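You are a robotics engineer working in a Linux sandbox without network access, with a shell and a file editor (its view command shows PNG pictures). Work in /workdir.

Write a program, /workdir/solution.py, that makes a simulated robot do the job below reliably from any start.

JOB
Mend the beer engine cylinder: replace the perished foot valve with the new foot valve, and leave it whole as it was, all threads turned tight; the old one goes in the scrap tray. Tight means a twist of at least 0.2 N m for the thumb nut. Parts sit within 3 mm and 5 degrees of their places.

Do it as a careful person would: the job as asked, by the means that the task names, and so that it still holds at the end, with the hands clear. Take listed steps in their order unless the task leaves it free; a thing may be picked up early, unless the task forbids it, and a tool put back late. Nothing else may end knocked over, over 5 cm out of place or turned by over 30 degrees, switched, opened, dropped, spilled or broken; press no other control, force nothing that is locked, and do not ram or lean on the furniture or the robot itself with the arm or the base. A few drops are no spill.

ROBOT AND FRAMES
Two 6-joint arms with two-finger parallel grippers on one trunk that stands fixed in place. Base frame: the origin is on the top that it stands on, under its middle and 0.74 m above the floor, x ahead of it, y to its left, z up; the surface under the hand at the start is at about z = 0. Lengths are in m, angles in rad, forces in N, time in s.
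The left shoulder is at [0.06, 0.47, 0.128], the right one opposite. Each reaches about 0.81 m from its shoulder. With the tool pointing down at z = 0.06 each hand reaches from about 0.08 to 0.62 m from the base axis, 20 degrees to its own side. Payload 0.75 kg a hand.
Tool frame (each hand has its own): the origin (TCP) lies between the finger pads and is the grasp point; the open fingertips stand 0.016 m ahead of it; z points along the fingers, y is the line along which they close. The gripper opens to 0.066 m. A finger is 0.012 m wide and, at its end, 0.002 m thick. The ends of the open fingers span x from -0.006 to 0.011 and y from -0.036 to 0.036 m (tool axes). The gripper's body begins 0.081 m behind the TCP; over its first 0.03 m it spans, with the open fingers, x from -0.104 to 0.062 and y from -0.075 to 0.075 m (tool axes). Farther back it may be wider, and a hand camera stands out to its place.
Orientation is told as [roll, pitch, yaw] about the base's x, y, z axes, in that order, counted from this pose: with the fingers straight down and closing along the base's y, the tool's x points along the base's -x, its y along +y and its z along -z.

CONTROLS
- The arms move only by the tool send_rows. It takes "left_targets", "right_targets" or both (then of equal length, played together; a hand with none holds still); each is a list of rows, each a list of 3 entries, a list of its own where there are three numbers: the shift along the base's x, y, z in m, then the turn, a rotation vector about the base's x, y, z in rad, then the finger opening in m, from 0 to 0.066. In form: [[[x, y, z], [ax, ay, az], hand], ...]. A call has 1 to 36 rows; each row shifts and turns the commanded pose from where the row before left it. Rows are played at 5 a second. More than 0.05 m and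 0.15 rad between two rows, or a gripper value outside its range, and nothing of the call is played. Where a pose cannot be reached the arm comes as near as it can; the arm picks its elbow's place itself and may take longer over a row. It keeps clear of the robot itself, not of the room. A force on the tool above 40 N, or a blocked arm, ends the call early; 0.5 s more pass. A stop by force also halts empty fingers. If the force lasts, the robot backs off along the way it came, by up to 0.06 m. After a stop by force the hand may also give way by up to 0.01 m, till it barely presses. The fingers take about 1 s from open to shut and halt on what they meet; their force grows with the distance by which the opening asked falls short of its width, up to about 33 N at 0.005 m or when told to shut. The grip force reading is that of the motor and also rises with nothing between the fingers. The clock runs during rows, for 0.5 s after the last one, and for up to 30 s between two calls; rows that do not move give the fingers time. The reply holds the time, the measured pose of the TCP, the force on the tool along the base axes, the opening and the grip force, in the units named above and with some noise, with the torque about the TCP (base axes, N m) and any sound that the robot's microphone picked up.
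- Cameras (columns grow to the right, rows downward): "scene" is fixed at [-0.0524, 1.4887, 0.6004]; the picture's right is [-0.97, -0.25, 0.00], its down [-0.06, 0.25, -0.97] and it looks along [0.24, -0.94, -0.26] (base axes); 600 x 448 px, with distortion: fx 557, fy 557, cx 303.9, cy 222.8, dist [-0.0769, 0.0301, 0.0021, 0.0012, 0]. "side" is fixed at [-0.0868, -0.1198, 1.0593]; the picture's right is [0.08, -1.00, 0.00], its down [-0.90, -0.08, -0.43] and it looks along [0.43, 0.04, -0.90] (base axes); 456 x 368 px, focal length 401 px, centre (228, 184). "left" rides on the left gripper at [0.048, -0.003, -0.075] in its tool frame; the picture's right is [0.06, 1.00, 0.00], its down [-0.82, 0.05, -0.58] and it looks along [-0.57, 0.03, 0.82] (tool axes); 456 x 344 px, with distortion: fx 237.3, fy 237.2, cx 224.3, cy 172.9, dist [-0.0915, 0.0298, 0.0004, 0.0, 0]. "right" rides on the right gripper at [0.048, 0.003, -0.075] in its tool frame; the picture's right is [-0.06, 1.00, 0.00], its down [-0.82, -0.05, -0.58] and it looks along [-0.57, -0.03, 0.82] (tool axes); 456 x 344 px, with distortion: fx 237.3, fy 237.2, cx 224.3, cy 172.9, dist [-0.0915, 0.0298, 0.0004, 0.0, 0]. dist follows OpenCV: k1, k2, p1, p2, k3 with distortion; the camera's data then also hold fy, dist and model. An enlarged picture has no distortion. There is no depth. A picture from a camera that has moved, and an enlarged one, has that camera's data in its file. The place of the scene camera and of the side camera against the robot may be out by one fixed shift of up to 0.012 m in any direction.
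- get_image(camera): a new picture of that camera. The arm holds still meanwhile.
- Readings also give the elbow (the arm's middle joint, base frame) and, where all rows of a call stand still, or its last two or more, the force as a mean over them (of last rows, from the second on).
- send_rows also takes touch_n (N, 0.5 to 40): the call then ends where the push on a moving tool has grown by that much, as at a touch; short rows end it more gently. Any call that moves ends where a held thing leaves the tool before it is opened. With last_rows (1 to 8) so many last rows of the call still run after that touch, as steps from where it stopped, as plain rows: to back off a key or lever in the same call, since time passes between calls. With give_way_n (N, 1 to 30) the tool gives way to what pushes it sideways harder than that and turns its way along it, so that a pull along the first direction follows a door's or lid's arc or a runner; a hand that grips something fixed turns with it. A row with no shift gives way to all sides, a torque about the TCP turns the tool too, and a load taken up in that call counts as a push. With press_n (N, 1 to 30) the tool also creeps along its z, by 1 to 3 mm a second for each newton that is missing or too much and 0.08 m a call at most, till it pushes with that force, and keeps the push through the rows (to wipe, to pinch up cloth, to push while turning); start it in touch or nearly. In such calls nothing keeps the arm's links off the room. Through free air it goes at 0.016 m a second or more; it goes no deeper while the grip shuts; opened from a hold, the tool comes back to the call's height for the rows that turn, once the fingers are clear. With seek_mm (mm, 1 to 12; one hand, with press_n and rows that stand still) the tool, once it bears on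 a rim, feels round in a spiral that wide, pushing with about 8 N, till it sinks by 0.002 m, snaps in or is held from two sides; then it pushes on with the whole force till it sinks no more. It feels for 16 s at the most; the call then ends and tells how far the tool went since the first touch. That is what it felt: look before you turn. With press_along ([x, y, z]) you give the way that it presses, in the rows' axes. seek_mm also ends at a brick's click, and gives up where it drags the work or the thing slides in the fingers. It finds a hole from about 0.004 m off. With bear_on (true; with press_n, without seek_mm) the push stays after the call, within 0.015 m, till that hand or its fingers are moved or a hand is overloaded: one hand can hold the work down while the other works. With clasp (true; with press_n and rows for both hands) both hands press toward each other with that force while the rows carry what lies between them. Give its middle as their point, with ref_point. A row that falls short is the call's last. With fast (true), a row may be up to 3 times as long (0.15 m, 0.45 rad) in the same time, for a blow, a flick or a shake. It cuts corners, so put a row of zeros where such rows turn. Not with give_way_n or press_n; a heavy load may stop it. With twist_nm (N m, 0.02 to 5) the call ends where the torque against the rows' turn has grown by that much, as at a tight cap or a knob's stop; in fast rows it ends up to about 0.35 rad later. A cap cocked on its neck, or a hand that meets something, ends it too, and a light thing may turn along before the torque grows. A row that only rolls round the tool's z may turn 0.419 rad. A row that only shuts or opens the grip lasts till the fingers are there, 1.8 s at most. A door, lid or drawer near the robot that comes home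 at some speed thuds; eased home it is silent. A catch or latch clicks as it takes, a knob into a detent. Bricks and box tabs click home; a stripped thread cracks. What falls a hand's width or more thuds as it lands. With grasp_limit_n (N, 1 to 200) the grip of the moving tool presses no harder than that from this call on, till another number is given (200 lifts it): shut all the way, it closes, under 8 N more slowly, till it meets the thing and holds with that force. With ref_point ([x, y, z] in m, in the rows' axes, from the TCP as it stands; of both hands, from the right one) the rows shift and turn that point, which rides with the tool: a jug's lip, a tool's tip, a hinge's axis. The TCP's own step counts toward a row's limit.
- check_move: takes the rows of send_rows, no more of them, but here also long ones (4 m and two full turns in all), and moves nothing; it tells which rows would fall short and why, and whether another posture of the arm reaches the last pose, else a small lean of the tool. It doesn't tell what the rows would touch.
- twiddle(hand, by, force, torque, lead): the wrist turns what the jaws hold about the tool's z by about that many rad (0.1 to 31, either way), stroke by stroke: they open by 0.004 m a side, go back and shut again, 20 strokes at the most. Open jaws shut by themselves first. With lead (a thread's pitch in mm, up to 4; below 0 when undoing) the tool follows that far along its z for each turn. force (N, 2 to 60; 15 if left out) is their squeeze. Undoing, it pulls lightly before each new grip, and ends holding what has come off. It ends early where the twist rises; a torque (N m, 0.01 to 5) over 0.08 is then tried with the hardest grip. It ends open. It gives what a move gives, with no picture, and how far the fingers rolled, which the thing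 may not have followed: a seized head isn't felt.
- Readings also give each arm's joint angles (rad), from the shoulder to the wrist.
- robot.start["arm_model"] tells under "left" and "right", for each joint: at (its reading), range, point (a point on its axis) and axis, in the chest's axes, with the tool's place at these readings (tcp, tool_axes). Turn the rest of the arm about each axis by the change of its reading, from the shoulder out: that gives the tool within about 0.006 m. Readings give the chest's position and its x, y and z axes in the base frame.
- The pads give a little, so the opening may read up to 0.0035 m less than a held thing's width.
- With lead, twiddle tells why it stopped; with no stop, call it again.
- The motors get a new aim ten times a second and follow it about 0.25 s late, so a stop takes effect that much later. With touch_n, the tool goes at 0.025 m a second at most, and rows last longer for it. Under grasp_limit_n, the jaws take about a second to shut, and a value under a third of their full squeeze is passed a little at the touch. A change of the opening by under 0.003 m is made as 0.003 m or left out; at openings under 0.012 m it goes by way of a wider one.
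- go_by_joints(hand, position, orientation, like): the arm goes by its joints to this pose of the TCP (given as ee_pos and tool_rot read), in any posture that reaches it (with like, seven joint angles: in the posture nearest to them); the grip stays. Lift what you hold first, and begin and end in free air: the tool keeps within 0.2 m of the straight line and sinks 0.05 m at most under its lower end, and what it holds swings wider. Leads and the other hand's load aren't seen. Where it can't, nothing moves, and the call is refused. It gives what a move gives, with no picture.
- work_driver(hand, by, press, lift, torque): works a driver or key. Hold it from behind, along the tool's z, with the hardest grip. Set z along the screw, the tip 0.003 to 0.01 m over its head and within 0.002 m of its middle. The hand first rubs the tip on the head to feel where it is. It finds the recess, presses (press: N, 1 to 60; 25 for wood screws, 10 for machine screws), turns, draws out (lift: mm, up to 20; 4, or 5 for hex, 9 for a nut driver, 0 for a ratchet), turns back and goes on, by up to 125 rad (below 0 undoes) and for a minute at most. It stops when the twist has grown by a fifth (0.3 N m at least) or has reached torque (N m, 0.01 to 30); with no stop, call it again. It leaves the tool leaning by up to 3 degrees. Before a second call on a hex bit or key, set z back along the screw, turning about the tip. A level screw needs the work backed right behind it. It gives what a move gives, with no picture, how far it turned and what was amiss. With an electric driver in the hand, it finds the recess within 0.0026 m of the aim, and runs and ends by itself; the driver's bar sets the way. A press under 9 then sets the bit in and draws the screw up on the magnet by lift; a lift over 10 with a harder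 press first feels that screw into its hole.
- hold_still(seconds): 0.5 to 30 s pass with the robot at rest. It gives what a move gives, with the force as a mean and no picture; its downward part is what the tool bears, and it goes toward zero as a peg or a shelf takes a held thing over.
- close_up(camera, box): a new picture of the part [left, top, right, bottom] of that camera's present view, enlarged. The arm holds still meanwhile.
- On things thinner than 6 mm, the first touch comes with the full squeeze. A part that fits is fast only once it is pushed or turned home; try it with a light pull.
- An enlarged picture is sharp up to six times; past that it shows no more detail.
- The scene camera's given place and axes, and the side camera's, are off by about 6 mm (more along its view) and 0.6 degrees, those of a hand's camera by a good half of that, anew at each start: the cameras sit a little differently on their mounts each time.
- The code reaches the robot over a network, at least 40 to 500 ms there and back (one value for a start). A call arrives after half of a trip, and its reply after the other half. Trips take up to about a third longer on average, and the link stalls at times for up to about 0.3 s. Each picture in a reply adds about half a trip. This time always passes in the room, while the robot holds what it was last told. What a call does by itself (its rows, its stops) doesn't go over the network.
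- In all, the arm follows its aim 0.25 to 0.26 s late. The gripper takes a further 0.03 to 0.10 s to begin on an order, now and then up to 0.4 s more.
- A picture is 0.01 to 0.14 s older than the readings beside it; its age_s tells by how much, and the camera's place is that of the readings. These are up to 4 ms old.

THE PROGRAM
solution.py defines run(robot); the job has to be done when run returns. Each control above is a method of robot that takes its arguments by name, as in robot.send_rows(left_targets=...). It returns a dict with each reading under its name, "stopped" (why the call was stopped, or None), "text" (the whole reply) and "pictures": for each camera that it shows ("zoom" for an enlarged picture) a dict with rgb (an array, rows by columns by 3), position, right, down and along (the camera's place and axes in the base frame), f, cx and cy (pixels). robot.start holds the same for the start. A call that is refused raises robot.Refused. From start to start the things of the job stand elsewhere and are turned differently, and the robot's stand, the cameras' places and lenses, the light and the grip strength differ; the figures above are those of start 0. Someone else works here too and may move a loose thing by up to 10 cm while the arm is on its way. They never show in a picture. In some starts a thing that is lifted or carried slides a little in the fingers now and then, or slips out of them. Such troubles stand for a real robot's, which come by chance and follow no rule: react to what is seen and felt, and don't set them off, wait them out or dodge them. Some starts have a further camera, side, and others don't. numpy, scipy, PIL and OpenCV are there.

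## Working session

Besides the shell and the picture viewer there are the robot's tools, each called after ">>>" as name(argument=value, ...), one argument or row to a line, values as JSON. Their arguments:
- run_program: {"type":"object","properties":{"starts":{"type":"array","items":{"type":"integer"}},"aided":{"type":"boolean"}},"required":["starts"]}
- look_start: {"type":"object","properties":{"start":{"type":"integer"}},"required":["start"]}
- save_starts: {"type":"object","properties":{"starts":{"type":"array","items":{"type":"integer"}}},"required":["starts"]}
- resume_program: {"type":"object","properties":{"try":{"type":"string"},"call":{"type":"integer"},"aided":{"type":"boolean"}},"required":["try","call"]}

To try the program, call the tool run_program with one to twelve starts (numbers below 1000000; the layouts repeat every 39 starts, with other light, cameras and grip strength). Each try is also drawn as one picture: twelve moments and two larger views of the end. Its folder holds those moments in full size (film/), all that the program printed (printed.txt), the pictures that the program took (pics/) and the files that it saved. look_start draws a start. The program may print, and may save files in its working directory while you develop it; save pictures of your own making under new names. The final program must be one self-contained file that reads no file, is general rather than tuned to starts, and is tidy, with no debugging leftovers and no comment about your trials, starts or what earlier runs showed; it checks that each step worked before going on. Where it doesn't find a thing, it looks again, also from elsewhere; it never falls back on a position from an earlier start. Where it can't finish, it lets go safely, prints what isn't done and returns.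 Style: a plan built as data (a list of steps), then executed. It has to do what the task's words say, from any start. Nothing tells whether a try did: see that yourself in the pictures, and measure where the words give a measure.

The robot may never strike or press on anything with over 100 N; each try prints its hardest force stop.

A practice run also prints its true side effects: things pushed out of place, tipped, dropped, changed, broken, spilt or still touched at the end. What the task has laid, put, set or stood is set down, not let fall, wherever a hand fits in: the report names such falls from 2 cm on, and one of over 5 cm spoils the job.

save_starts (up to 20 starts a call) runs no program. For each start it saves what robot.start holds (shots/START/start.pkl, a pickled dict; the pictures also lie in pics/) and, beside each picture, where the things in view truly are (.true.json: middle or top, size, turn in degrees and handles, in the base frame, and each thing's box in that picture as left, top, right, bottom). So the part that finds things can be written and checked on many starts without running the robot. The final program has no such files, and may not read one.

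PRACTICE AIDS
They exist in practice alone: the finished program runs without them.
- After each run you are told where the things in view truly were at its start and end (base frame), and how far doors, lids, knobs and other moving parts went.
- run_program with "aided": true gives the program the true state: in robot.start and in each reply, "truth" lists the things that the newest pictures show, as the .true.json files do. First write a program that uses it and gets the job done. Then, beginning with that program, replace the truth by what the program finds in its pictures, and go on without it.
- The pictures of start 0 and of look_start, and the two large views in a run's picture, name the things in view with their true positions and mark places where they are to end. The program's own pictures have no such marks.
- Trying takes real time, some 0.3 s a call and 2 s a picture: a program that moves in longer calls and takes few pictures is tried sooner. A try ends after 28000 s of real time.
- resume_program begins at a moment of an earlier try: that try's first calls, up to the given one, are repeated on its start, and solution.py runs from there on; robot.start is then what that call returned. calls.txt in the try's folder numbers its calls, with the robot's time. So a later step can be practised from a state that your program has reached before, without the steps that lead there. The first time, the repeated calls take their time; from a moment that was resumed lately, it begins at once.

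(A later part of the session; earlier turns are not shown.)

```bash
cd /workdir && wc -l src/*.py && cat src/a_geom.py src/b_view.py src/c_parts.py
```

```text
  267 src/a_geom.py
  215 src/b_view.py
  189 src/c_parts.py
  329 src/d_arm.py
   91 src/e_bench.py
  143 src/f_hand.py
  185 src/g_sight.py
  414 src/h_work.py
   52 src/i_plan.py
 1885 total
"""Replaces the foot valve of a beer engine cylinder, with the left arm and the camera on its hand."""

from copy import copy
from dataclasses import dataclass
from functools import cached_property, lru_cache
from itertools import product

import cv2
import numpy as np
from scipy.spatial import ConvexHull
from scipy.spatial.transform import Rotation


class Trouble(Exception):
    """A step did not work."""


# ---------------------------------------------------------------- poses

UP = np.array([0.0, 0.0, 1.0])
TOOL_DOWN = np.diag([-1.0, 1.0, -1.0])
DEG = np.pi / 180


def rot(vector):
    return Rotation.from_rotvec(vector).as_matrix()


def rotvec(matrix):
    return Rotation.from_matrix(matrix[:3, :3]).as_rotvec()


def pose(place=(0, 0, 0), axes=None):
    out = np.eye(4)
    out[:3, 3] = place
    if axes is not None:
        out[:3, :3] = axes
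    return out


def inv(T):
    return pose(-T[:3, :3].T @ T[:3, 3], T[:3, :3].T)


def apply(T, points):
    return np.asarray(points) @ T[:3, :3].T + T[:3, 3]


def unit(v):
    return v / np.maximum(np.linalg.norm(v, axis=-1, keepdims=True), 1e-12)


def wrap(angle):
    return (angle + np.pi) % (2 * np.pi) - np.pi


def standing(x, y, z=0.0, yaw=0.0):
    return pose((x, y, z), rot(UP * yaw))


def spin(angle):
    return standing(0, 0, 0, angle)


def pitched(angle):
    return pose(axes=rot((0, angle, 0)))


def raised(T, height):
    return pose(UP * height) @ T


def yaw_of(T):
    return np.arctan2(T[1, 0], T[0, 0])


def tilt_of(T):
    return np.arccos(np.clip(T[2, 2], -1, 1))


def nudged(T, step):
    """T shifted by step[:3] and turned by step[3:], both in its own axes."""
    return T @ pose(step[:3], rot(step[3:]))


def step_between(A, B):
    """The shift and turn in A's axes that take A to B."""
    D = inv(A) @ B
    return np.r_[D[:3, 3], rotvec(D)]


def gap_between(A, B):
    """The shift and turn in the outer axes that take A to B."""
    return np.r_[B[:3, 3] - A[:3, 3], rotvec(B[:3, :3] @ A[:3, :3].T)]


def adjoint(T):
    """Maps a small step in T's own axes to one in the outer axes."""
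    R = T[:3, :3]
    return np.block([[R, np.cross(T[:3, 3], R.T).T], [np.zeros((3, 3)), R]])


def doubt(T, frame, shifts, turns):
    """The covariance, in T's axes, of shifts along and turns about the axes of another frame."""
    A = adjoint(inv(T) @ frame)
    return A @ np.diag(np.r_[shifts, turns] ** 2) @ A.T


def tool_axes(yaw, lean=(0.0, 0.0)):
    return rot((lean[0], lean[1], 0.0)) @ rot(UP * yaw) @ TOOL_DOWN


def tool_angles(T):
    """The yaw and lean for which tool_axes gives T's axes."""
    across = np.cross(-UP, T[:3, 2])
    lean = unit(across) * np.arctan2(np.linalg.norm(across), -T[2, 2])
    return yaw_of(rot(-lean) @ T[:3, :3] @ TOOL_DOWN), lean[:2]


def between(A, B, turn, shares):
    """Tool poses on the straight way from A to B; of the ways to turn, the one nearest to turn is taken."""
    (yaw0, lean0), (yaw1, lean1) = tool_angles(A), tool_angles(B)
    turn += wrap(yaw1 - yaw0 - turn)
    return [pose(A[:3, 3] + (B[:3, 3] - A[:3, 3]) * s, tool_axes(yaw0 + turn * s, lean0 + (lean1 - lean0) * s))
            for s in shares]


# ---------------------------------------------------------------- solids


def spaced(a, b, gap):
    return np.linspace(a, b, int(np.linalg.norm(np.subtract(b, a)) / gap) + 2)


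def segment(a, b, gap):
    n = max(2, int(np.linalg.norm(b - a) / gap))
    return a + (b - a) * ((np.arange(n) + 0.5) / n)[:, None], np.tile(unit(b - a), (n, 1))


class Round:
    """A cylinder along z; drawn names what shows as edges: top, bottom, sides, and the bore's inner rim."""

    def __init__(self, radius, z0, z1, drawn="tbs", bore=0.0, at=(0.0, 0.0)):
        self.radius, self.z0, self.z1, self.bore = radius, z0, z1, bore
        self.at, self.drawn = np.array(at, float), drawn

    def ring(self, r, z, gap):
        a = np.linspace(0, 2 * np.pi, max(16, int(2 * np.pi * r / gap)), endpoint=False)
        c, s = np.cos(a), np.sin(a)
        return np.c_[self.at[0] + r * c, self.at[1] + r * s, 0 * a + z], np.c_[-s, c, 0 * a]

    def skin(self, gap):
        rings = [(self.radius, z) for z in spaced(self.z0, self.z1, gap)]
        rings += [(r, z) for r in spaced(self.bore, self.radius, gap) for z in (self.z0, self.z1)]
        return np.vstack([self.ring(r, z, gap)[0] for r, z in rings])

    def edges(self, eye, gap):
        rims = {"t": (self.radius, self.z1), "b": (self.radius, self.z0), "i": (self.bore, self.z1)}
        out = [self.ring(r, z, gap) for key, (r, z) in rims.items() if key in self.drawn]
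        to_eye = eye[:2] - self.at
        if "s" in self.drawn and np.hypot(*to_eye) > 1.3 * self.radius:
            for side in (-1, 1):
                a = np.arctan2(to_eye[1], to_eye[0]) + side * np.arccos(self.radius / np.hypot(*to_eye))
                foot = self.at + self.radius * np.array([np.cos(a), np.sin(a)])
                out.append(segment(np.r_[foot, self.z0], np.r_[foot, self.z1], gap))
        return out

    def within(self, radius, start, ray):
        o, d = start[:, :2] - self.at, ray[:, :2]
        a = np.maximum((d * d).sum(1), 1e-14)
        b = (o * d).sum(1) / a
        root = np.sqrt(np.maximum(b * b - ((o * o).sum(1) - radius ** 2) / a, 0))
        return -b - root, -b + root

    def blocks(self, start, ray, inset):
        dz = np.where(np.abs(ray[:, 2]) < 1e-9, 1e-9, ray[:, 2])
        ta, tb = (self.z0 + inset - start[:, 2]) / dz, (self.z1 - inset - start[:, 2]) / dz
        lo, hi = self.within(self.radius - inset, start, ray)
        lo = np.maximum(np.maximum(lo, np.minimum(ta, tb)), 0)
        hi = np.minimum(np.minimum(hi, np.maximum(ta, tb)), 1)
        hit = hi > lo + 1e-9
        if self.bore:
            a, b = self.within(self.bore + inset, start, ray)
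            hit &= (a > lo) | (b < hi)
        return hit


class Convex:
    """The convex hull of some corners; lines are the pairs of corners that show as edges."""

    def __init__(self, corners, lines=()):
        self.corners, self.lines = np.array(corners, float), lines
        hull = ConvexHull(self.corners)
        self.faces, self.planes = hull.simplices, np.unique(hull.equations.round(7), axis=0)

    def skin(self, gap):
        return np.vstack([spaced(p, q, gap) for a, b, c in self.corners[self.faces]
                          for p, q in spaced([a, a], [b, c], gap)])

    def edges(self, eye, gap):
        return [segment(self.corners[a], self.corners[b], gap) for a, b in self.lines]

    def blocks(self, start, ray, inset):
        height = start @ self.planes[:, :3].T + self.planes[:, 3] + inset
        rate = ray @ self.planes[:, :3].T
        rate = np.where(np.abs(rate) < 1e-12, 1e-12, rate)
        t = -height / rate
        return np.where(rate > 0, t, 1).min(1).clip(None, 1) > np.where(rate < 0, t, 0).max(1).clip(0, None)


class Silhouette(Convex):
    """A convex solid of which only the outline against its background shows."""

    def edges(self, eye, gap):
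        middles = self.corners[np.array(self.lines)].mean(1)
        inner = self.blocks(np.tile(eye, (len(middles), 1)), 3 * (middles - eye), 1e-5)
        return [edge for edge, skip in zip(super().edges(eye, gap), inner) if not skip]


class Placed:
    """A solid at a pose, which may also squash it."""

    def __init__(self, solid, T):
        self.solid, self.T, self.back = solid, T, np.linalg.inv(T)

    def skin(self, gap):
        return apply(self.T, self.solid.skin(gap))

    def edges(self, eye, gap):
        return [(apply(self.T, points), tangents @ self.T[:3, :3].T)
                for points, tangents in self.solid.edges(apply(self.back, eye), gap)]

    def blocks(self, start, ray, inset):
        return self.solid.blocks(apply(self.back, start), ray @ self.back[:3, :3].T, inset)


def block(half_x, half_y, z0, z1, drawn="tbs", at=(0.0, 0.0)):
    corners = [(at[0] + sx * half_x, at[1] + sy * half_y, z)
               for z in (z0, z1) for sx, sy in ((1, 1), (-1, 1), (-1, -1), (1, -1))]
    lines = {"b": [(i, (i + 1) % 4) for i in range(4)], "t": [(4 + i, 4 + (i + 1) % 4) for i in range(4)],
             "s": [(i, i + 4) for i in range(4)]}
    return Convex(corners, [line for key in drawn for line in lines[key]])


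def hole(radius, z, at=(0.0, 0.0)):
    return Round(radius, z - 0.0001, z, "t", at=at)


def skin(solids, gap):
    """Points all over some solids, about gap apart."""
    points = np.vstack([solid.skin(gap) for solid in solids])
    points = points[np.argsort(-np.linalg.norm(points - points.mean(0), axis=1))]
    return points[np.unique(np.round(points / (0.7 * gap)), axis=0, return_index=True)[1]]


def hidden(points, eye, bodies, inset=0.00012):
    """Which points lie behind one of the bodies, each a list of solids with its pose."""
    out = np.zeros(len(points), bool)
    for solids, T in bodies:
        back = inv(T)
        start = apply(back, points)
        ray = apply(back, eye) - start
        for solid in solids:
            out |= solid.blocks(start, ray, inset)
    return out


# ---------------------------------------------------------------- pictures


class View:
    """A picture with its lens; places are given in the camera's own axes."""

    def __init__(self, picture):
        self.rgb = np.asarray(picture["rgb"])
        self.height, self.width = self.rgb.shape[:2]
        self.f = np.array([picture["f"], picture.get("fy", picture["f"])], float)
        self.centre = np.array([picture["cx"], picture["cy"]], float)
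        self.dist = np.array(picture.get("dist", np.zeros(5)), float)
        axes = np.array([picture["right"], picture["down"], picture["along"]]).T
        self.told = pose(picture["position"], Rotation.from_matrix(axes).as_matrix())
        self.slopes = {}

    def project(self, points):
        points = np.atleast_2d(points)
        xy = points[..., :2] / np.maximum(points[..., 2:], 1e-3)
        if self.dist.any():
            k1, k2, p1, p2, k3 = self.dist
            x, y = np.clip(xy[..., 0], -3, 3), np.clip(xy[..., 1], -3, 3)
            r = np.minimum(x * x + y * y, 2.5)
            gain = 1 + r * (k1 + r * (k2 + r * k3))
            xy = np.stack([x * gain + 2 * p1 * x * y + p2 * (r + 2 * x * x),
                           y * gain + p1 * (r + 2 * y * y) + 2 * p2 * x * y], -1)
        return xy * self.f + self.centre - 0.5

    def rays(self, pixels):
        xy = (np.atleast_2d(pixels) + 0.5 - self.centre) / self.f
        if self.dist.any():
            xy = cv2.undistortPoints(xy.reshape(-1, 1, 2).astype(float), np.eye(3), self.dist).reshape(-1, 2)
        return unit(np.c_[xy, np.ones(len(xy))])

    def inside(self, pixels, margin=1):
        return ((pixels >= margin) & (pixels <= (self.width - 1 - margin, self.height - 1 - margin))).all(-1)

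    @cached_property
    def tint(self):
        """Each pixel's red and blue against its green, as logarithms, which light and shade leave much the same."""
        level = np.log(cv2.GaussianBlur(self.rgb.astype(np.float32), (0, 0), 1.0) + 6)
        return level[..., ::2] - level[..., 1:2]

    def slope(self, blur):
        """The change of each colour along the columns and the rows, against its brightness nearby."""
        if blur not in self.slopes:
            smooth = cv2.GaussianBlur(self.rgb.astype(np.float32), (0, 0), blur)
            size = 2 * int(2 + 2 * blur) + 1
            level = cv2.blur(cv2.dilate(smooth, np.ones((size, size))), (5, 5)) + 14
            self.slopes[blur] = np.dstack([cv2.Sobel(smooth, cv2.CV_32F, dx, 1 - dx) / level * (blur / 6)
                                           for dx in (1, 0)])
        return self.slopes[blur]

    def contrast(self, pixels, normals, blur):
        """How strong an edge runs through each pixel, across its normal; edges that run otherwise count less."""
        gx, gy = (sample(self.slope(blur)[..., k:k + 3], pixels) for k in (0, 3))
        nx, ny = normals[..., 0, None], normals[..., 1, None]
        across, along = ((gx * nx + gy * ny) ** 2).sum(-1), ((gy * nx - gx * ny) ** 2).sum(-1)
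        return np.sqrt(across) * (across / (across + along + 1e-12)) ** 2

    def likeness(self, wood, tint):
        """How much each pixel has this tint over the wood's; with no tint, how little it looks like bare wood."""
        if tint is not None:
            return np.exp(-((self.tint - wood - tint) ** 2).sum(-1) / (0.33 * np.hypot(*tint)) ** 2).astype(np.float32)
        odd = np.maximum(np.linalg.norm(self.tint - wood, axis=-1) / 0.17, np.linalg.norm(self.slope(1.0), axis=-1) / 0.13)
        return (odd ** 4 / (1 + odd ** 4)).astype(np.float32)

    def tinted(self, wood, tint):
        """A coarse picture of how far each pixel has gone from the wood's tint to this one."""
        level = np.clip((self.tint - wood) @ tint / np.dot(tint, tint), 0.15, 0.6)
        view = copy(self)
        view.rgb = np.dstack([60 + 200 * cv2.resize(level, None, fx=0.375, fy=0.375, interpolation=cv2.INTER_AREA)] * 3)
        view.height, view.width = view.rgb.shape[:2]
        view.f, view.centre, view.slopes = self.f * 0.375, self.centre * 0.375, {}
        return view

    def covered(self, bodies):
        """Which pixels show one of the bodies."""
        u, v = np.meshgrid(np.arange(1, self.width, 3), np.arange(1, self.height, 3))
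        mask = hidden(self.rays(np.c_[u.ravel(), v.ravel()]), np.zeros(3), bodies, -0.002).reshape(u.shape)
        return cv2.resize(mask.astype(np.float32), (self.width, self.height)) > 0


def sample(image, pixels):
    """An image's values at any array of pixels; zero outside it."""
    count, depth = pixels.size // 2, image.shape[2:]
    values = cv2.remap(image, np.resize(np.append(pixels, (0, 0)).astype(np.float32), (count // 512 + 1, 512, 2)), None, cv2.INTER_LINEAR)
    return values.reshape(-1, *depth)[:count].reshape(*pixels.shape[:-1], *depth)


def outline(view, solids, T, others=(), gap_px=4.0):
    """The edge points of a thing at T that the camera can see, with their tangents, in the thing's axes."""
    eye = inv(T)[:3, 3]
    gap = gap_px * max(np.linalg.norm(eye), 0.05) / view.f[0]
    pieces = [piece for solid in solids for piece in solid.edges(eye, gap)]
    points, tangents = (np.vstack([piece[k] for piece in pieces]) for k in (0, 1))
    seen = apply(T, points)
    keep = (seen[:, 2] > 0.02) & view.inside(view.project(seen))
    keep &= np.linalg.norm(np.cross(unit(points - eye), tangents), axis=1) > np.arange(len(points)) * 0.618 % 1
    points, tangents, seen = points[keep], tangents[keep], seen[keep]
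    keep = ~hidden(seen, np.zeros(3), [(solids, T), *others])
    return points[keep], tangents[keep]


def drawn(view, points, tangents, T):
    """Where edge points lie in the picture, and their normals there."""
< truncated lines 385-393 >
...s)) - view.project(apply(T, points))
    return (change * normals).sum(-1).T / 1e-5


def nearest_edges(view, pixels, normals, reach, blur):
    """For each point, how far along its normal the likeliest edge lies and how clear that edge is (0 to 1)."""
    offsets = np.arange(-reach - 1, reach + 1.01, 0.5)
    profile = view.contrast(pixels[:, None] + offsets[None, :, None] * normals[:, None], normals[:, None], blur)
    mid = profile[:, 1:-1]
    peak = (mid > profile[:, :-2]) & (mid >= profile[:, 2:])
    clear = mid ** 2 / (mid ** 2 + 0.035 ** 2)
    merit = peak * clear * mid ** 0.3 * np.exp(-0.5 * (offsets[1:-1] / (0.6 * reach)) ** 2)
    rows, best = np.arange(len(pixels)), merit.argmax(1)
    a, b, c = (profile[rows, best + k] for k in range(3))
    shift = offsets[best + 1] + 0.25 * (a - c) / np.minimum(a - 2 * b + c, -1e-9)
    found = merit[rows, best] > 0
    return np.where(found, shift, 0), clear[rows, best] * found


@dataclass
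class Fit:
    """A thing's pose in the camera's axes, what the picture tells of it, and the share of its edges that were met."""

    T: np.ndarray
    info: np.ndarray
    share: float = 0.0
    count: int = 0


def refine(view, solids, T, prior, spread, others, reaches):
    """Pull a thing's edges onto the picture's; prior and its covariance spread hold what the picture leaves open."""
    stiff = np.linalg.inv(spread)
    for reach in reaches:
        points, tangents = outline(view, solids, T, others)
        if len(points) < 12:
            return Fit(T, np.zeros((6, 6)))
        pixels, normals = drawn(view, points, tangents, T)
        shift, clear = nearest_edges(view, pixels, normals, reach, 1.3 if reach > 3 else 0.8)
        J = leverage(view, points, normals, T)
        off, step = step_between(T, prior), np.zeros(6)
        worth = min(1.0, 60 / len(points)) / 0.5 ** 2
        for width in (reach * 0.7, reach * 0.45, reach * 0.33, reach * 0.33):
            weight = clear * worth / (1 + ((shift - J @ step) / width) ** 2) ** 2
            info = J.T @ (J * weight[:, None])
            step = np.linalg.solve(info + stiff, J.T @ (weight * shift) + stiff @ off)
        T = nudged(T, step)
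    return Fit(T, info, float((clear * np.exp(-0.5 * ((shift - J @ step) / 0.8) ** 2)).mean()), len(points))


def slide(view, T, pixels, normals, reach, keep):
    """The best few turns of the camera, by up to reach pixels, that lay a thing's edges on the picture's."""
    grid = np.arange(-np.ceil(reach / 2), np.ceil(reach / 2) + 1) * 2
    shifts = np.stack(np.meshgrid(grid, grid), -1).reshape(-1, 2)
    strength = view.contrast(pixels[:, None] + shifts[None], normals[:, None], 2.0 if reach > 12 else 1.3)
    score = (strength ** 2 / (strength ** 2 + 0.05 ** 2)).mean(0).reshape(len(grid), -1).astype(np.float32)
    tops = np.flatnonzero(score >= cv2.dilate(score, np.ones((5, 5))))
    middle = pixels.mean(0)
    return [pose(axes=rot(np.cross(view.rays(middle)[0], view.rays(middle + shifts[k])[0]))) @ T
            for k in tops[np.argsort(-score.ravel()[tops])][:keep]]


def locate(view, solids, T, spread, others=(), keep=3):
    """Fit a thing that is expected at T, within the covariance spread."""
    points, tangents = outline(view, solids, T, others, 7.0)
    if len(points) < 8:
        return Fit(T, np.zeros((6, 6)))
    pixels, normals = drawn(view, points, tangents, T)
    J = leverage(view, points, normals, T)
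    leeway = np.sqrt(np.einsum("ij,jk,ik->i", J, spread, J).max())
    starts = [T] + (slide(view, T, pixels, normals, min(3 * leeway + 2, 70), keep) if leeway > 1.5 else [])
    reaches = (10, 8, 6, 4, 3, 2, 1.5) if leeway > 8 else (6, 4, 3, 2, 1.5, 1.5)
    fits = [refine(view, solids, start, T, spread, others, reaches) for start in starts]
    stiff = np.linalg.inv(spread)
    return max(fits, key=lambda fit: fit.share - 0.003 * step_between(T, fit.T) @ stiff @ step_between(T, fit.T))


def likely_poses(view, camera, mask, shown, kind, places, keep):
    """The few places and ways of resting for which a thing's marks best cover a patch of the mask, where it is shown."""
    patch, back, shown = kind.patch or kind.radius, inv(camera), shown.astype(np.float32)
    size = patch * view.f[0] / np.linalg.norm(camera[:3, 3] - places.mean(0))
    mask = cv2.GaussianBlur(mask * shown, (0, 0), 1.2)
    merit = mask - (0.6 * cv2.GaussianBlur(mask, (0, 0), size) if kind.beside is None else 0)
    near = cv2.dilate(merit, np.ones((int(size) + 3,) * 2))
    places = places[sample(near, view.project(apply(back, places + UP * kind.marks[:, 2].mean()))) > 0.15]
    if not len(places):
        return []

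    def mean_of(image, points, rest):
        sums = sample(np.dstack([image * shown, shown]), view.project(apply(back, places[:, None] + apply(rest, points))))
        return sums[..., 0].mean(1) / (0.15 + 0.85 * sums[..., 1].mean(1))

    scores = np.array([mean_of(merit, kind.marks, rest) - (0 if kind.beside is None else mean_of(mask, kind.beside, rest))
                       for rest in kind.rests])
    best, out = scores.max(0), []
    while len(out) < keep and best.max() > 0.06:
        k = best.argmax()
        out.append(pose(places[k]) @ kind.rests[scores[:, k].argmax()])
        best[np.linalg.norm(places - places[k], axis=1) < min(1.5 * patch, 0.04)] = 0
    return out


# ---------------------------------------------------------------- the things, each in its own axes with z from its foot

OPEN, TIP_Z, PADS = 0.066, 0.016, UP * 0.011
ROD_Y, ROD_TOP, PITCH = 0.05, 0.177, 0.001
BLUE, RED, PAPER, BRASS = (-0.46, 0.83), (0.75, 0.15), (-0.15, 0.23), (0.08, -0.66)
TALL, UPRIGHT, MOST_LEAN = 0.09, 12 * DEG, 50 * DEG
ALL_ROUND = tuple(range(0, 360, 15))


@dataclass(eq=False)
class Kind:
    """What a thing looks like: its solids, its tint over the wood's, where that is and isn't, and how it may lie.

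    One with an outline is fitted by the border of its tint. A fit has to meet this share of at least count edge points.
    """

    solids: list
    tint: tuple = None
    tinted: np.ndarray = None
    beside: np.ndarray = None
    patch: float = None
    outline: list = None
    yaws: tuple = (0,)
    tilts: tuple = (0,)
    share: float = 0.42
    count: int = 30

    @cached_property
    def skin(self):
        return skin(self.solids, 0.003)

    @cached_property
    def middle(self):
        return (self.skin.min(0) + self.skin.max(0)) / 2

    @cached_property
    def radius(self):
        return np.hypot(*(self.skin - self.middle)[:, :2].T).max()

    @cached_property
    def marks(self):
        points = skin(self.solids, self.radius / 5) if self.tinted is None else self.tinted
        return points[::len(points) // 60 + 1]

    @property
    def tall(self):
        return 2 * self.middle[2] > TALL

    def resting(self, T):
        """T, shifted till the thing touches the bench with its middle over the origin."""
        return pose(-np.r_[apply(T, self.middle)[:2], apply(T, self.skin)[:, 2].min()]) @ T

    @cached_property
    def rests(self):
        return [self.resting(spin(yaw * DEG) @ pitched(tilt * DEG)) for tilt in self.tilts
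                for yaw in (ALL_ROUND[::2 - self.tall] if tilt % 180 else self.yaws)]


@dataclass(eq=False)
class Part(Kind):
    """A loose part of the cylinder.

    The fingertips take it tip above its foot, where it is width wide, with the tool at this yaw and lean and its axis
    aside from the tool's. It goes onto its seat at one of seat_spins; gates gives the heights of its foot at which it
    meets a close fit, and with what. Where it lies, it is taken at the height and width that girth gives.
    Set down at a tilt of up to sway, it rights itself.
    """

    tip: float = 0.0
    width: float = 0.0
    yaw: float = -90
    lean: float = 0.0
    aside: float = 0.002
    spins: tuple = ALL_ROUND
    seat_spins: tuple = (0, 180)
    gates: dict = None
    girth: tuple = None
    sway: float = 0.0
    soft: bool = False

    def girth_at(self, T):
        return self.girth if tilt_of(T) > UPRIGHT else (self.tip + TIP_Z - PADS[2], self.width)

    def rest_for(self, hold):
        """The most upright pose in which it can be set down from a hold."""
        toward = -hold[2, :3]
        slant = np.arccos(np.clip(toward[2], -1, 1))
        tilt = max(slant - MOST_LEAN, 0.0)
        if tilt > self.sway * DEG:
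            tilt = min(self.tilts, key=lambda tilt: (abs(tilt * DEG - slant) > MOST_LEAN, tilt)) * DEG
        return self.resting(pose(axes=rot(unit(np.cross(toward, UP)) * tilt)))

    @cached_property
    def hold(self):
        """Its pose in the tool's axes when it is gripped."""
        tool = pose(UP * self.tip, tool_axes(self.yaw * DEG)) @ pitched(-self.lean * DEG)
        return inv(tool @ pose((-self.aside, 0, -TIP_Z)))


def rim_of_leaflet(inset):
    """Points on the leaflet's face along its foot and its left edge, so far inside them."""
    corner, slope = np.array([-0.0965, 0.213 - inset, 0]), unit(np.array([0.1485, 0, 0.266]))
    return np.vstack([spaced(corner + slope * inset, corner + way, 0.015) for way in (slope * inset - (0, 0.3, 0), slope * 0.28)])


def tray_outline():
    rim = [(sx * x, sy * y) for sx, sy in ((1, 1), (-1, 1), (-1, -1), (1, -1))
           for x, y in ((0.0548, 0.036), (0.051, 0.0398))[::sx * sy]]
    return Silhouette([(x, y, z) for z in (0.001, 0.0255) for x, y in rim],
                      [(i + a, (i + step) % 8 + b) for i in range(8) for a, b, step in ((0, 0, 1), (8, 8, 1), (0, 8, 0))])


BASE = Kind([block(0.0447, 0.0778, 0, 0.008, "tb"), block(0.034, 0.063, 0.008, 0.034),
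             Round(0.0329, 0.034, 0.0382, "t", bore=0.029), block(0.022, 0.008, 0.012, 0.03, "", (0.056, 0))]
            + [Round(0.003, 0.034, ROD_TOP - 0.001, "s", at=(0, y)) for y in (-ROD_Y, ROD_Y)]
            + [hole(0.0038, 0.0083, (x, y)) for x in (-0.0373, 0.0373) for y in (-0.0702, 0.0702)])
VALVE = dict(solids=[Round(0.0035, 0, 0.016, "bs"), Round(0.014, 0.016, 0.021), Round(0.0065, 0.021, 0.033),
                     Round(0.0055, 0.033, 0.034, "t")],
             tinted=skin([Round(0.014, 0.016, 0.021, bore=0.007)], 0.003), tilts=(0, 57, 90, 122, 180),
             tip=0.024, width=0.013, yaw=-57, lean=2, seat_spins=(0, -66, 114, 180), gates={0.034: "base"},
             girth=(0.0185, 0.028), soft=True)
CAGE = Part([Round(0.028, 0, 0.0058, "tb"), Round(0.0242, 0.0058, 0.0107, "tb"), Round(0.0196, 0.0107, 0.0246),
             Round(0.018, 0.0246, 0.026, "t")],
            tilts=(0, 114, 180), tip=0.016, width=0.039, yaw=-57, lean=2, seat_spins=(0, -66, 114, 180),
            gates={0.052: "base", 0.038: "base"}, girth=(0.003, 0.056), sway=25)
BARREL = Part([Round(0.028, 0, 0.115, "tbsi", bore=0.025)], tilts=(0, 90), share=0.33,
              tip=0.096, width=0.056, gates={0.045: "cage"}, girth=(0.062, 0.056))
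PISTON = Part([Round(0.0245, 0, 0.0076), Round(0.0245, 0.0076, 0.0164, "ts"), Round(0.0245, 0.0164, 0.0227, "ts"),
               Round(0.005, 0.0227, 0.1507, "s"), Round(0.0036, 0.1507, 0.152, "t")],
              tilts=(0, 95), tip=0.122, width=0.01, gates={0.155: "barrel"}, girth=(0.04, 0.01))
COVER = Part([Round(0.024, 0, 0.006, ""), block(0.029, 0.063, 0.006, 0.016),
              Round(0.0126, 0.016, 0.032, "tsi", bore=0.0058)]
             + [hole(0.0038, 0.016, (0, y)) for y in (-ROD_Y, ROD_Y)]
             + [Round(0.0047, 0.016, 0.02, "t", at=(x, 0)) for x in (-0.0206, 0.0206)],
             yaws=ALL_ROUND[:12], tip=0.007, width=0.058, spins=(0, 180),
             gates={0.212: "piston", 0.171: "base", 0.155: "base"}, girth=(0.011, 0.058))
NUT = Part([Round(0.0074, 0, 0.004, "bs"), Round(0.0125, 0.004, 0.014, "tbsi", bore=0.0036)],
           tilts=(0, 90, 180), tip=0.0035, width=0.024, aside=0.0005, gates={ROD_TOP: "base"}, girth=(0.009, 0.024), sway=15)

KINDS = {
    "base": BASE, "old valve": Part(**VALVE), "new valve": Part(tint=BLUE, **VALVE), "cage": CAGE, "barrel": BARREL,
    "piston": PISTON, "cover": COVER, "left nut": NUT, "right nut": NUT,
    "tray": Kind([block(0.052, 0.037, 0, 0.004)] + [block(0.0015, 0.038, 0, 0.026, at=(x, 0)) for x in (-0.0535, 0.0535)]
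                 + [block(0.053, 0.0015, 0, 0.026, at=(0, y)) for y in (-0.0385, 0.0385)],
                 RED, outline=[tray_outline()], yaws=ALL_ROUND[:12], share=0.5, count=32),
    "rack": Kind([block(0.02, 0.05, 0, 0.024)] + [hole(0.0043, 0.024, (0, y)) for y in (-0.025, 0.025)],
                 beside=Round(0.075, 0, 0).ring(0.075, 0.01, 0.02)[0] * (0.7, 1, 1), yaws=ALL_ROUND[:12], share=0.48),
    "leaflet": Kind([Convex([(x, y, z) for y in (-0.213, 0.213) for x, z in ((-0.0965, 0), (0.052, 0.266), (0.0965, 0))],
                            [(0, 3), (3, 4), (1, 4)])],
                    PAPER, rim_of_leaflet(0.012), rim_of_leaflet(-0.012), yaws=range(-24, 25, 4), share=0.65),
    "arm's foot": Kind([Round(0.115, 0, 0.025), Round(0.07, 0.025, 0.1)]),
    "mast": Kind([Round(0.055, 0, 0.07), Round(0.025, 0.07, 0.6)]),
}
SEATS = {
    "old valve": standing(0, 0, 0.018), "new valve": standing(0, 0, 0.018), "cage": standing(0, 0, 0.034),
    "barrel": standing(0, 0, 0.04), "piston": standing(0, 0, 0.06), "cover": standing(0, 0, 0.149),
    "left nut": standing(0, ROD_Y, 0.165), "right nut": standing(0, -ROD_Y, 0.165),
}
OUTSIDE = ["barrel", "piston", "cover", "left nut", "right nut"]
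CYLINDER = Kind(BASE.solids + [Placed(solid, SEATS[name]) for name in OUTSIDE for solid in KINDS[name].solids], BRASS,
                skin([Round(0.011, 0.175, 0.179, at=(0, y)) for y in (-ROD_Y, 0, ROD_Y)], 0.003),
                patch=0.011, yaws=range(-90, 90, 10))


def wide_for(width):
    """The opening at which the fingers pass over a thing."""
    return min(width + 0.018, OPEN)


def fingers(opening, margin=0.0):
    """Both fingers in the tool's axes; with a margin, a cover for all of them up to the gripper's body."""
    corners = np.array([(x, y, TIP_Z) for y in (-0.0001, 0.0016) for x in (0.0088, -0.0013)]
                       + [(x, y, -0.041) for y in (0.0053, 0.0267) for x in (0.0202, -0.0203)])
    if margin:
        corners = np.vstack([corners, [(x, y, z) for x in (-0.026, 0.024) for y in (0.005, 0.03) for z in (-0.05, -0.07)]])
        corners = corners + margin * np.c_[np.sign(corners[:, 0]), np.tile([-1, -1, 1, 1], 4), np.ones(16)]
    return [Convex((corners + (0, opening / 2, 0)) * (1, side, 1), [(0, 1), (0, 2), (1, 5), (2, 6)]) for side in (-1, 1)]


@lru_cache
def hand_points(opening):
    """Points all over the fingers, the gripper's body and its cameras, in the tool's axes."""
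    plate = [(x, side * y, z) for x, y in ((0.015, 0.076), (-0.0235, 0.076), (-0.0362, 0.015), (0.02, 0.012))
             for side in (-1, 1) for z in (-0.081, -0.11)]
    return skin(fingers(opening, 0.0005) + [
        Convex(plate), block(0.0265, 0.058, -0.125, -0.097), block(0.037, 0.024, -0.15, -0.1, at=(-0.067, 0)),
        block(0.02, 0.016, -0.1, -0.06, at=(0.044, 0)), Round(0.036, -0.225, -0.1)], 0.006)
```

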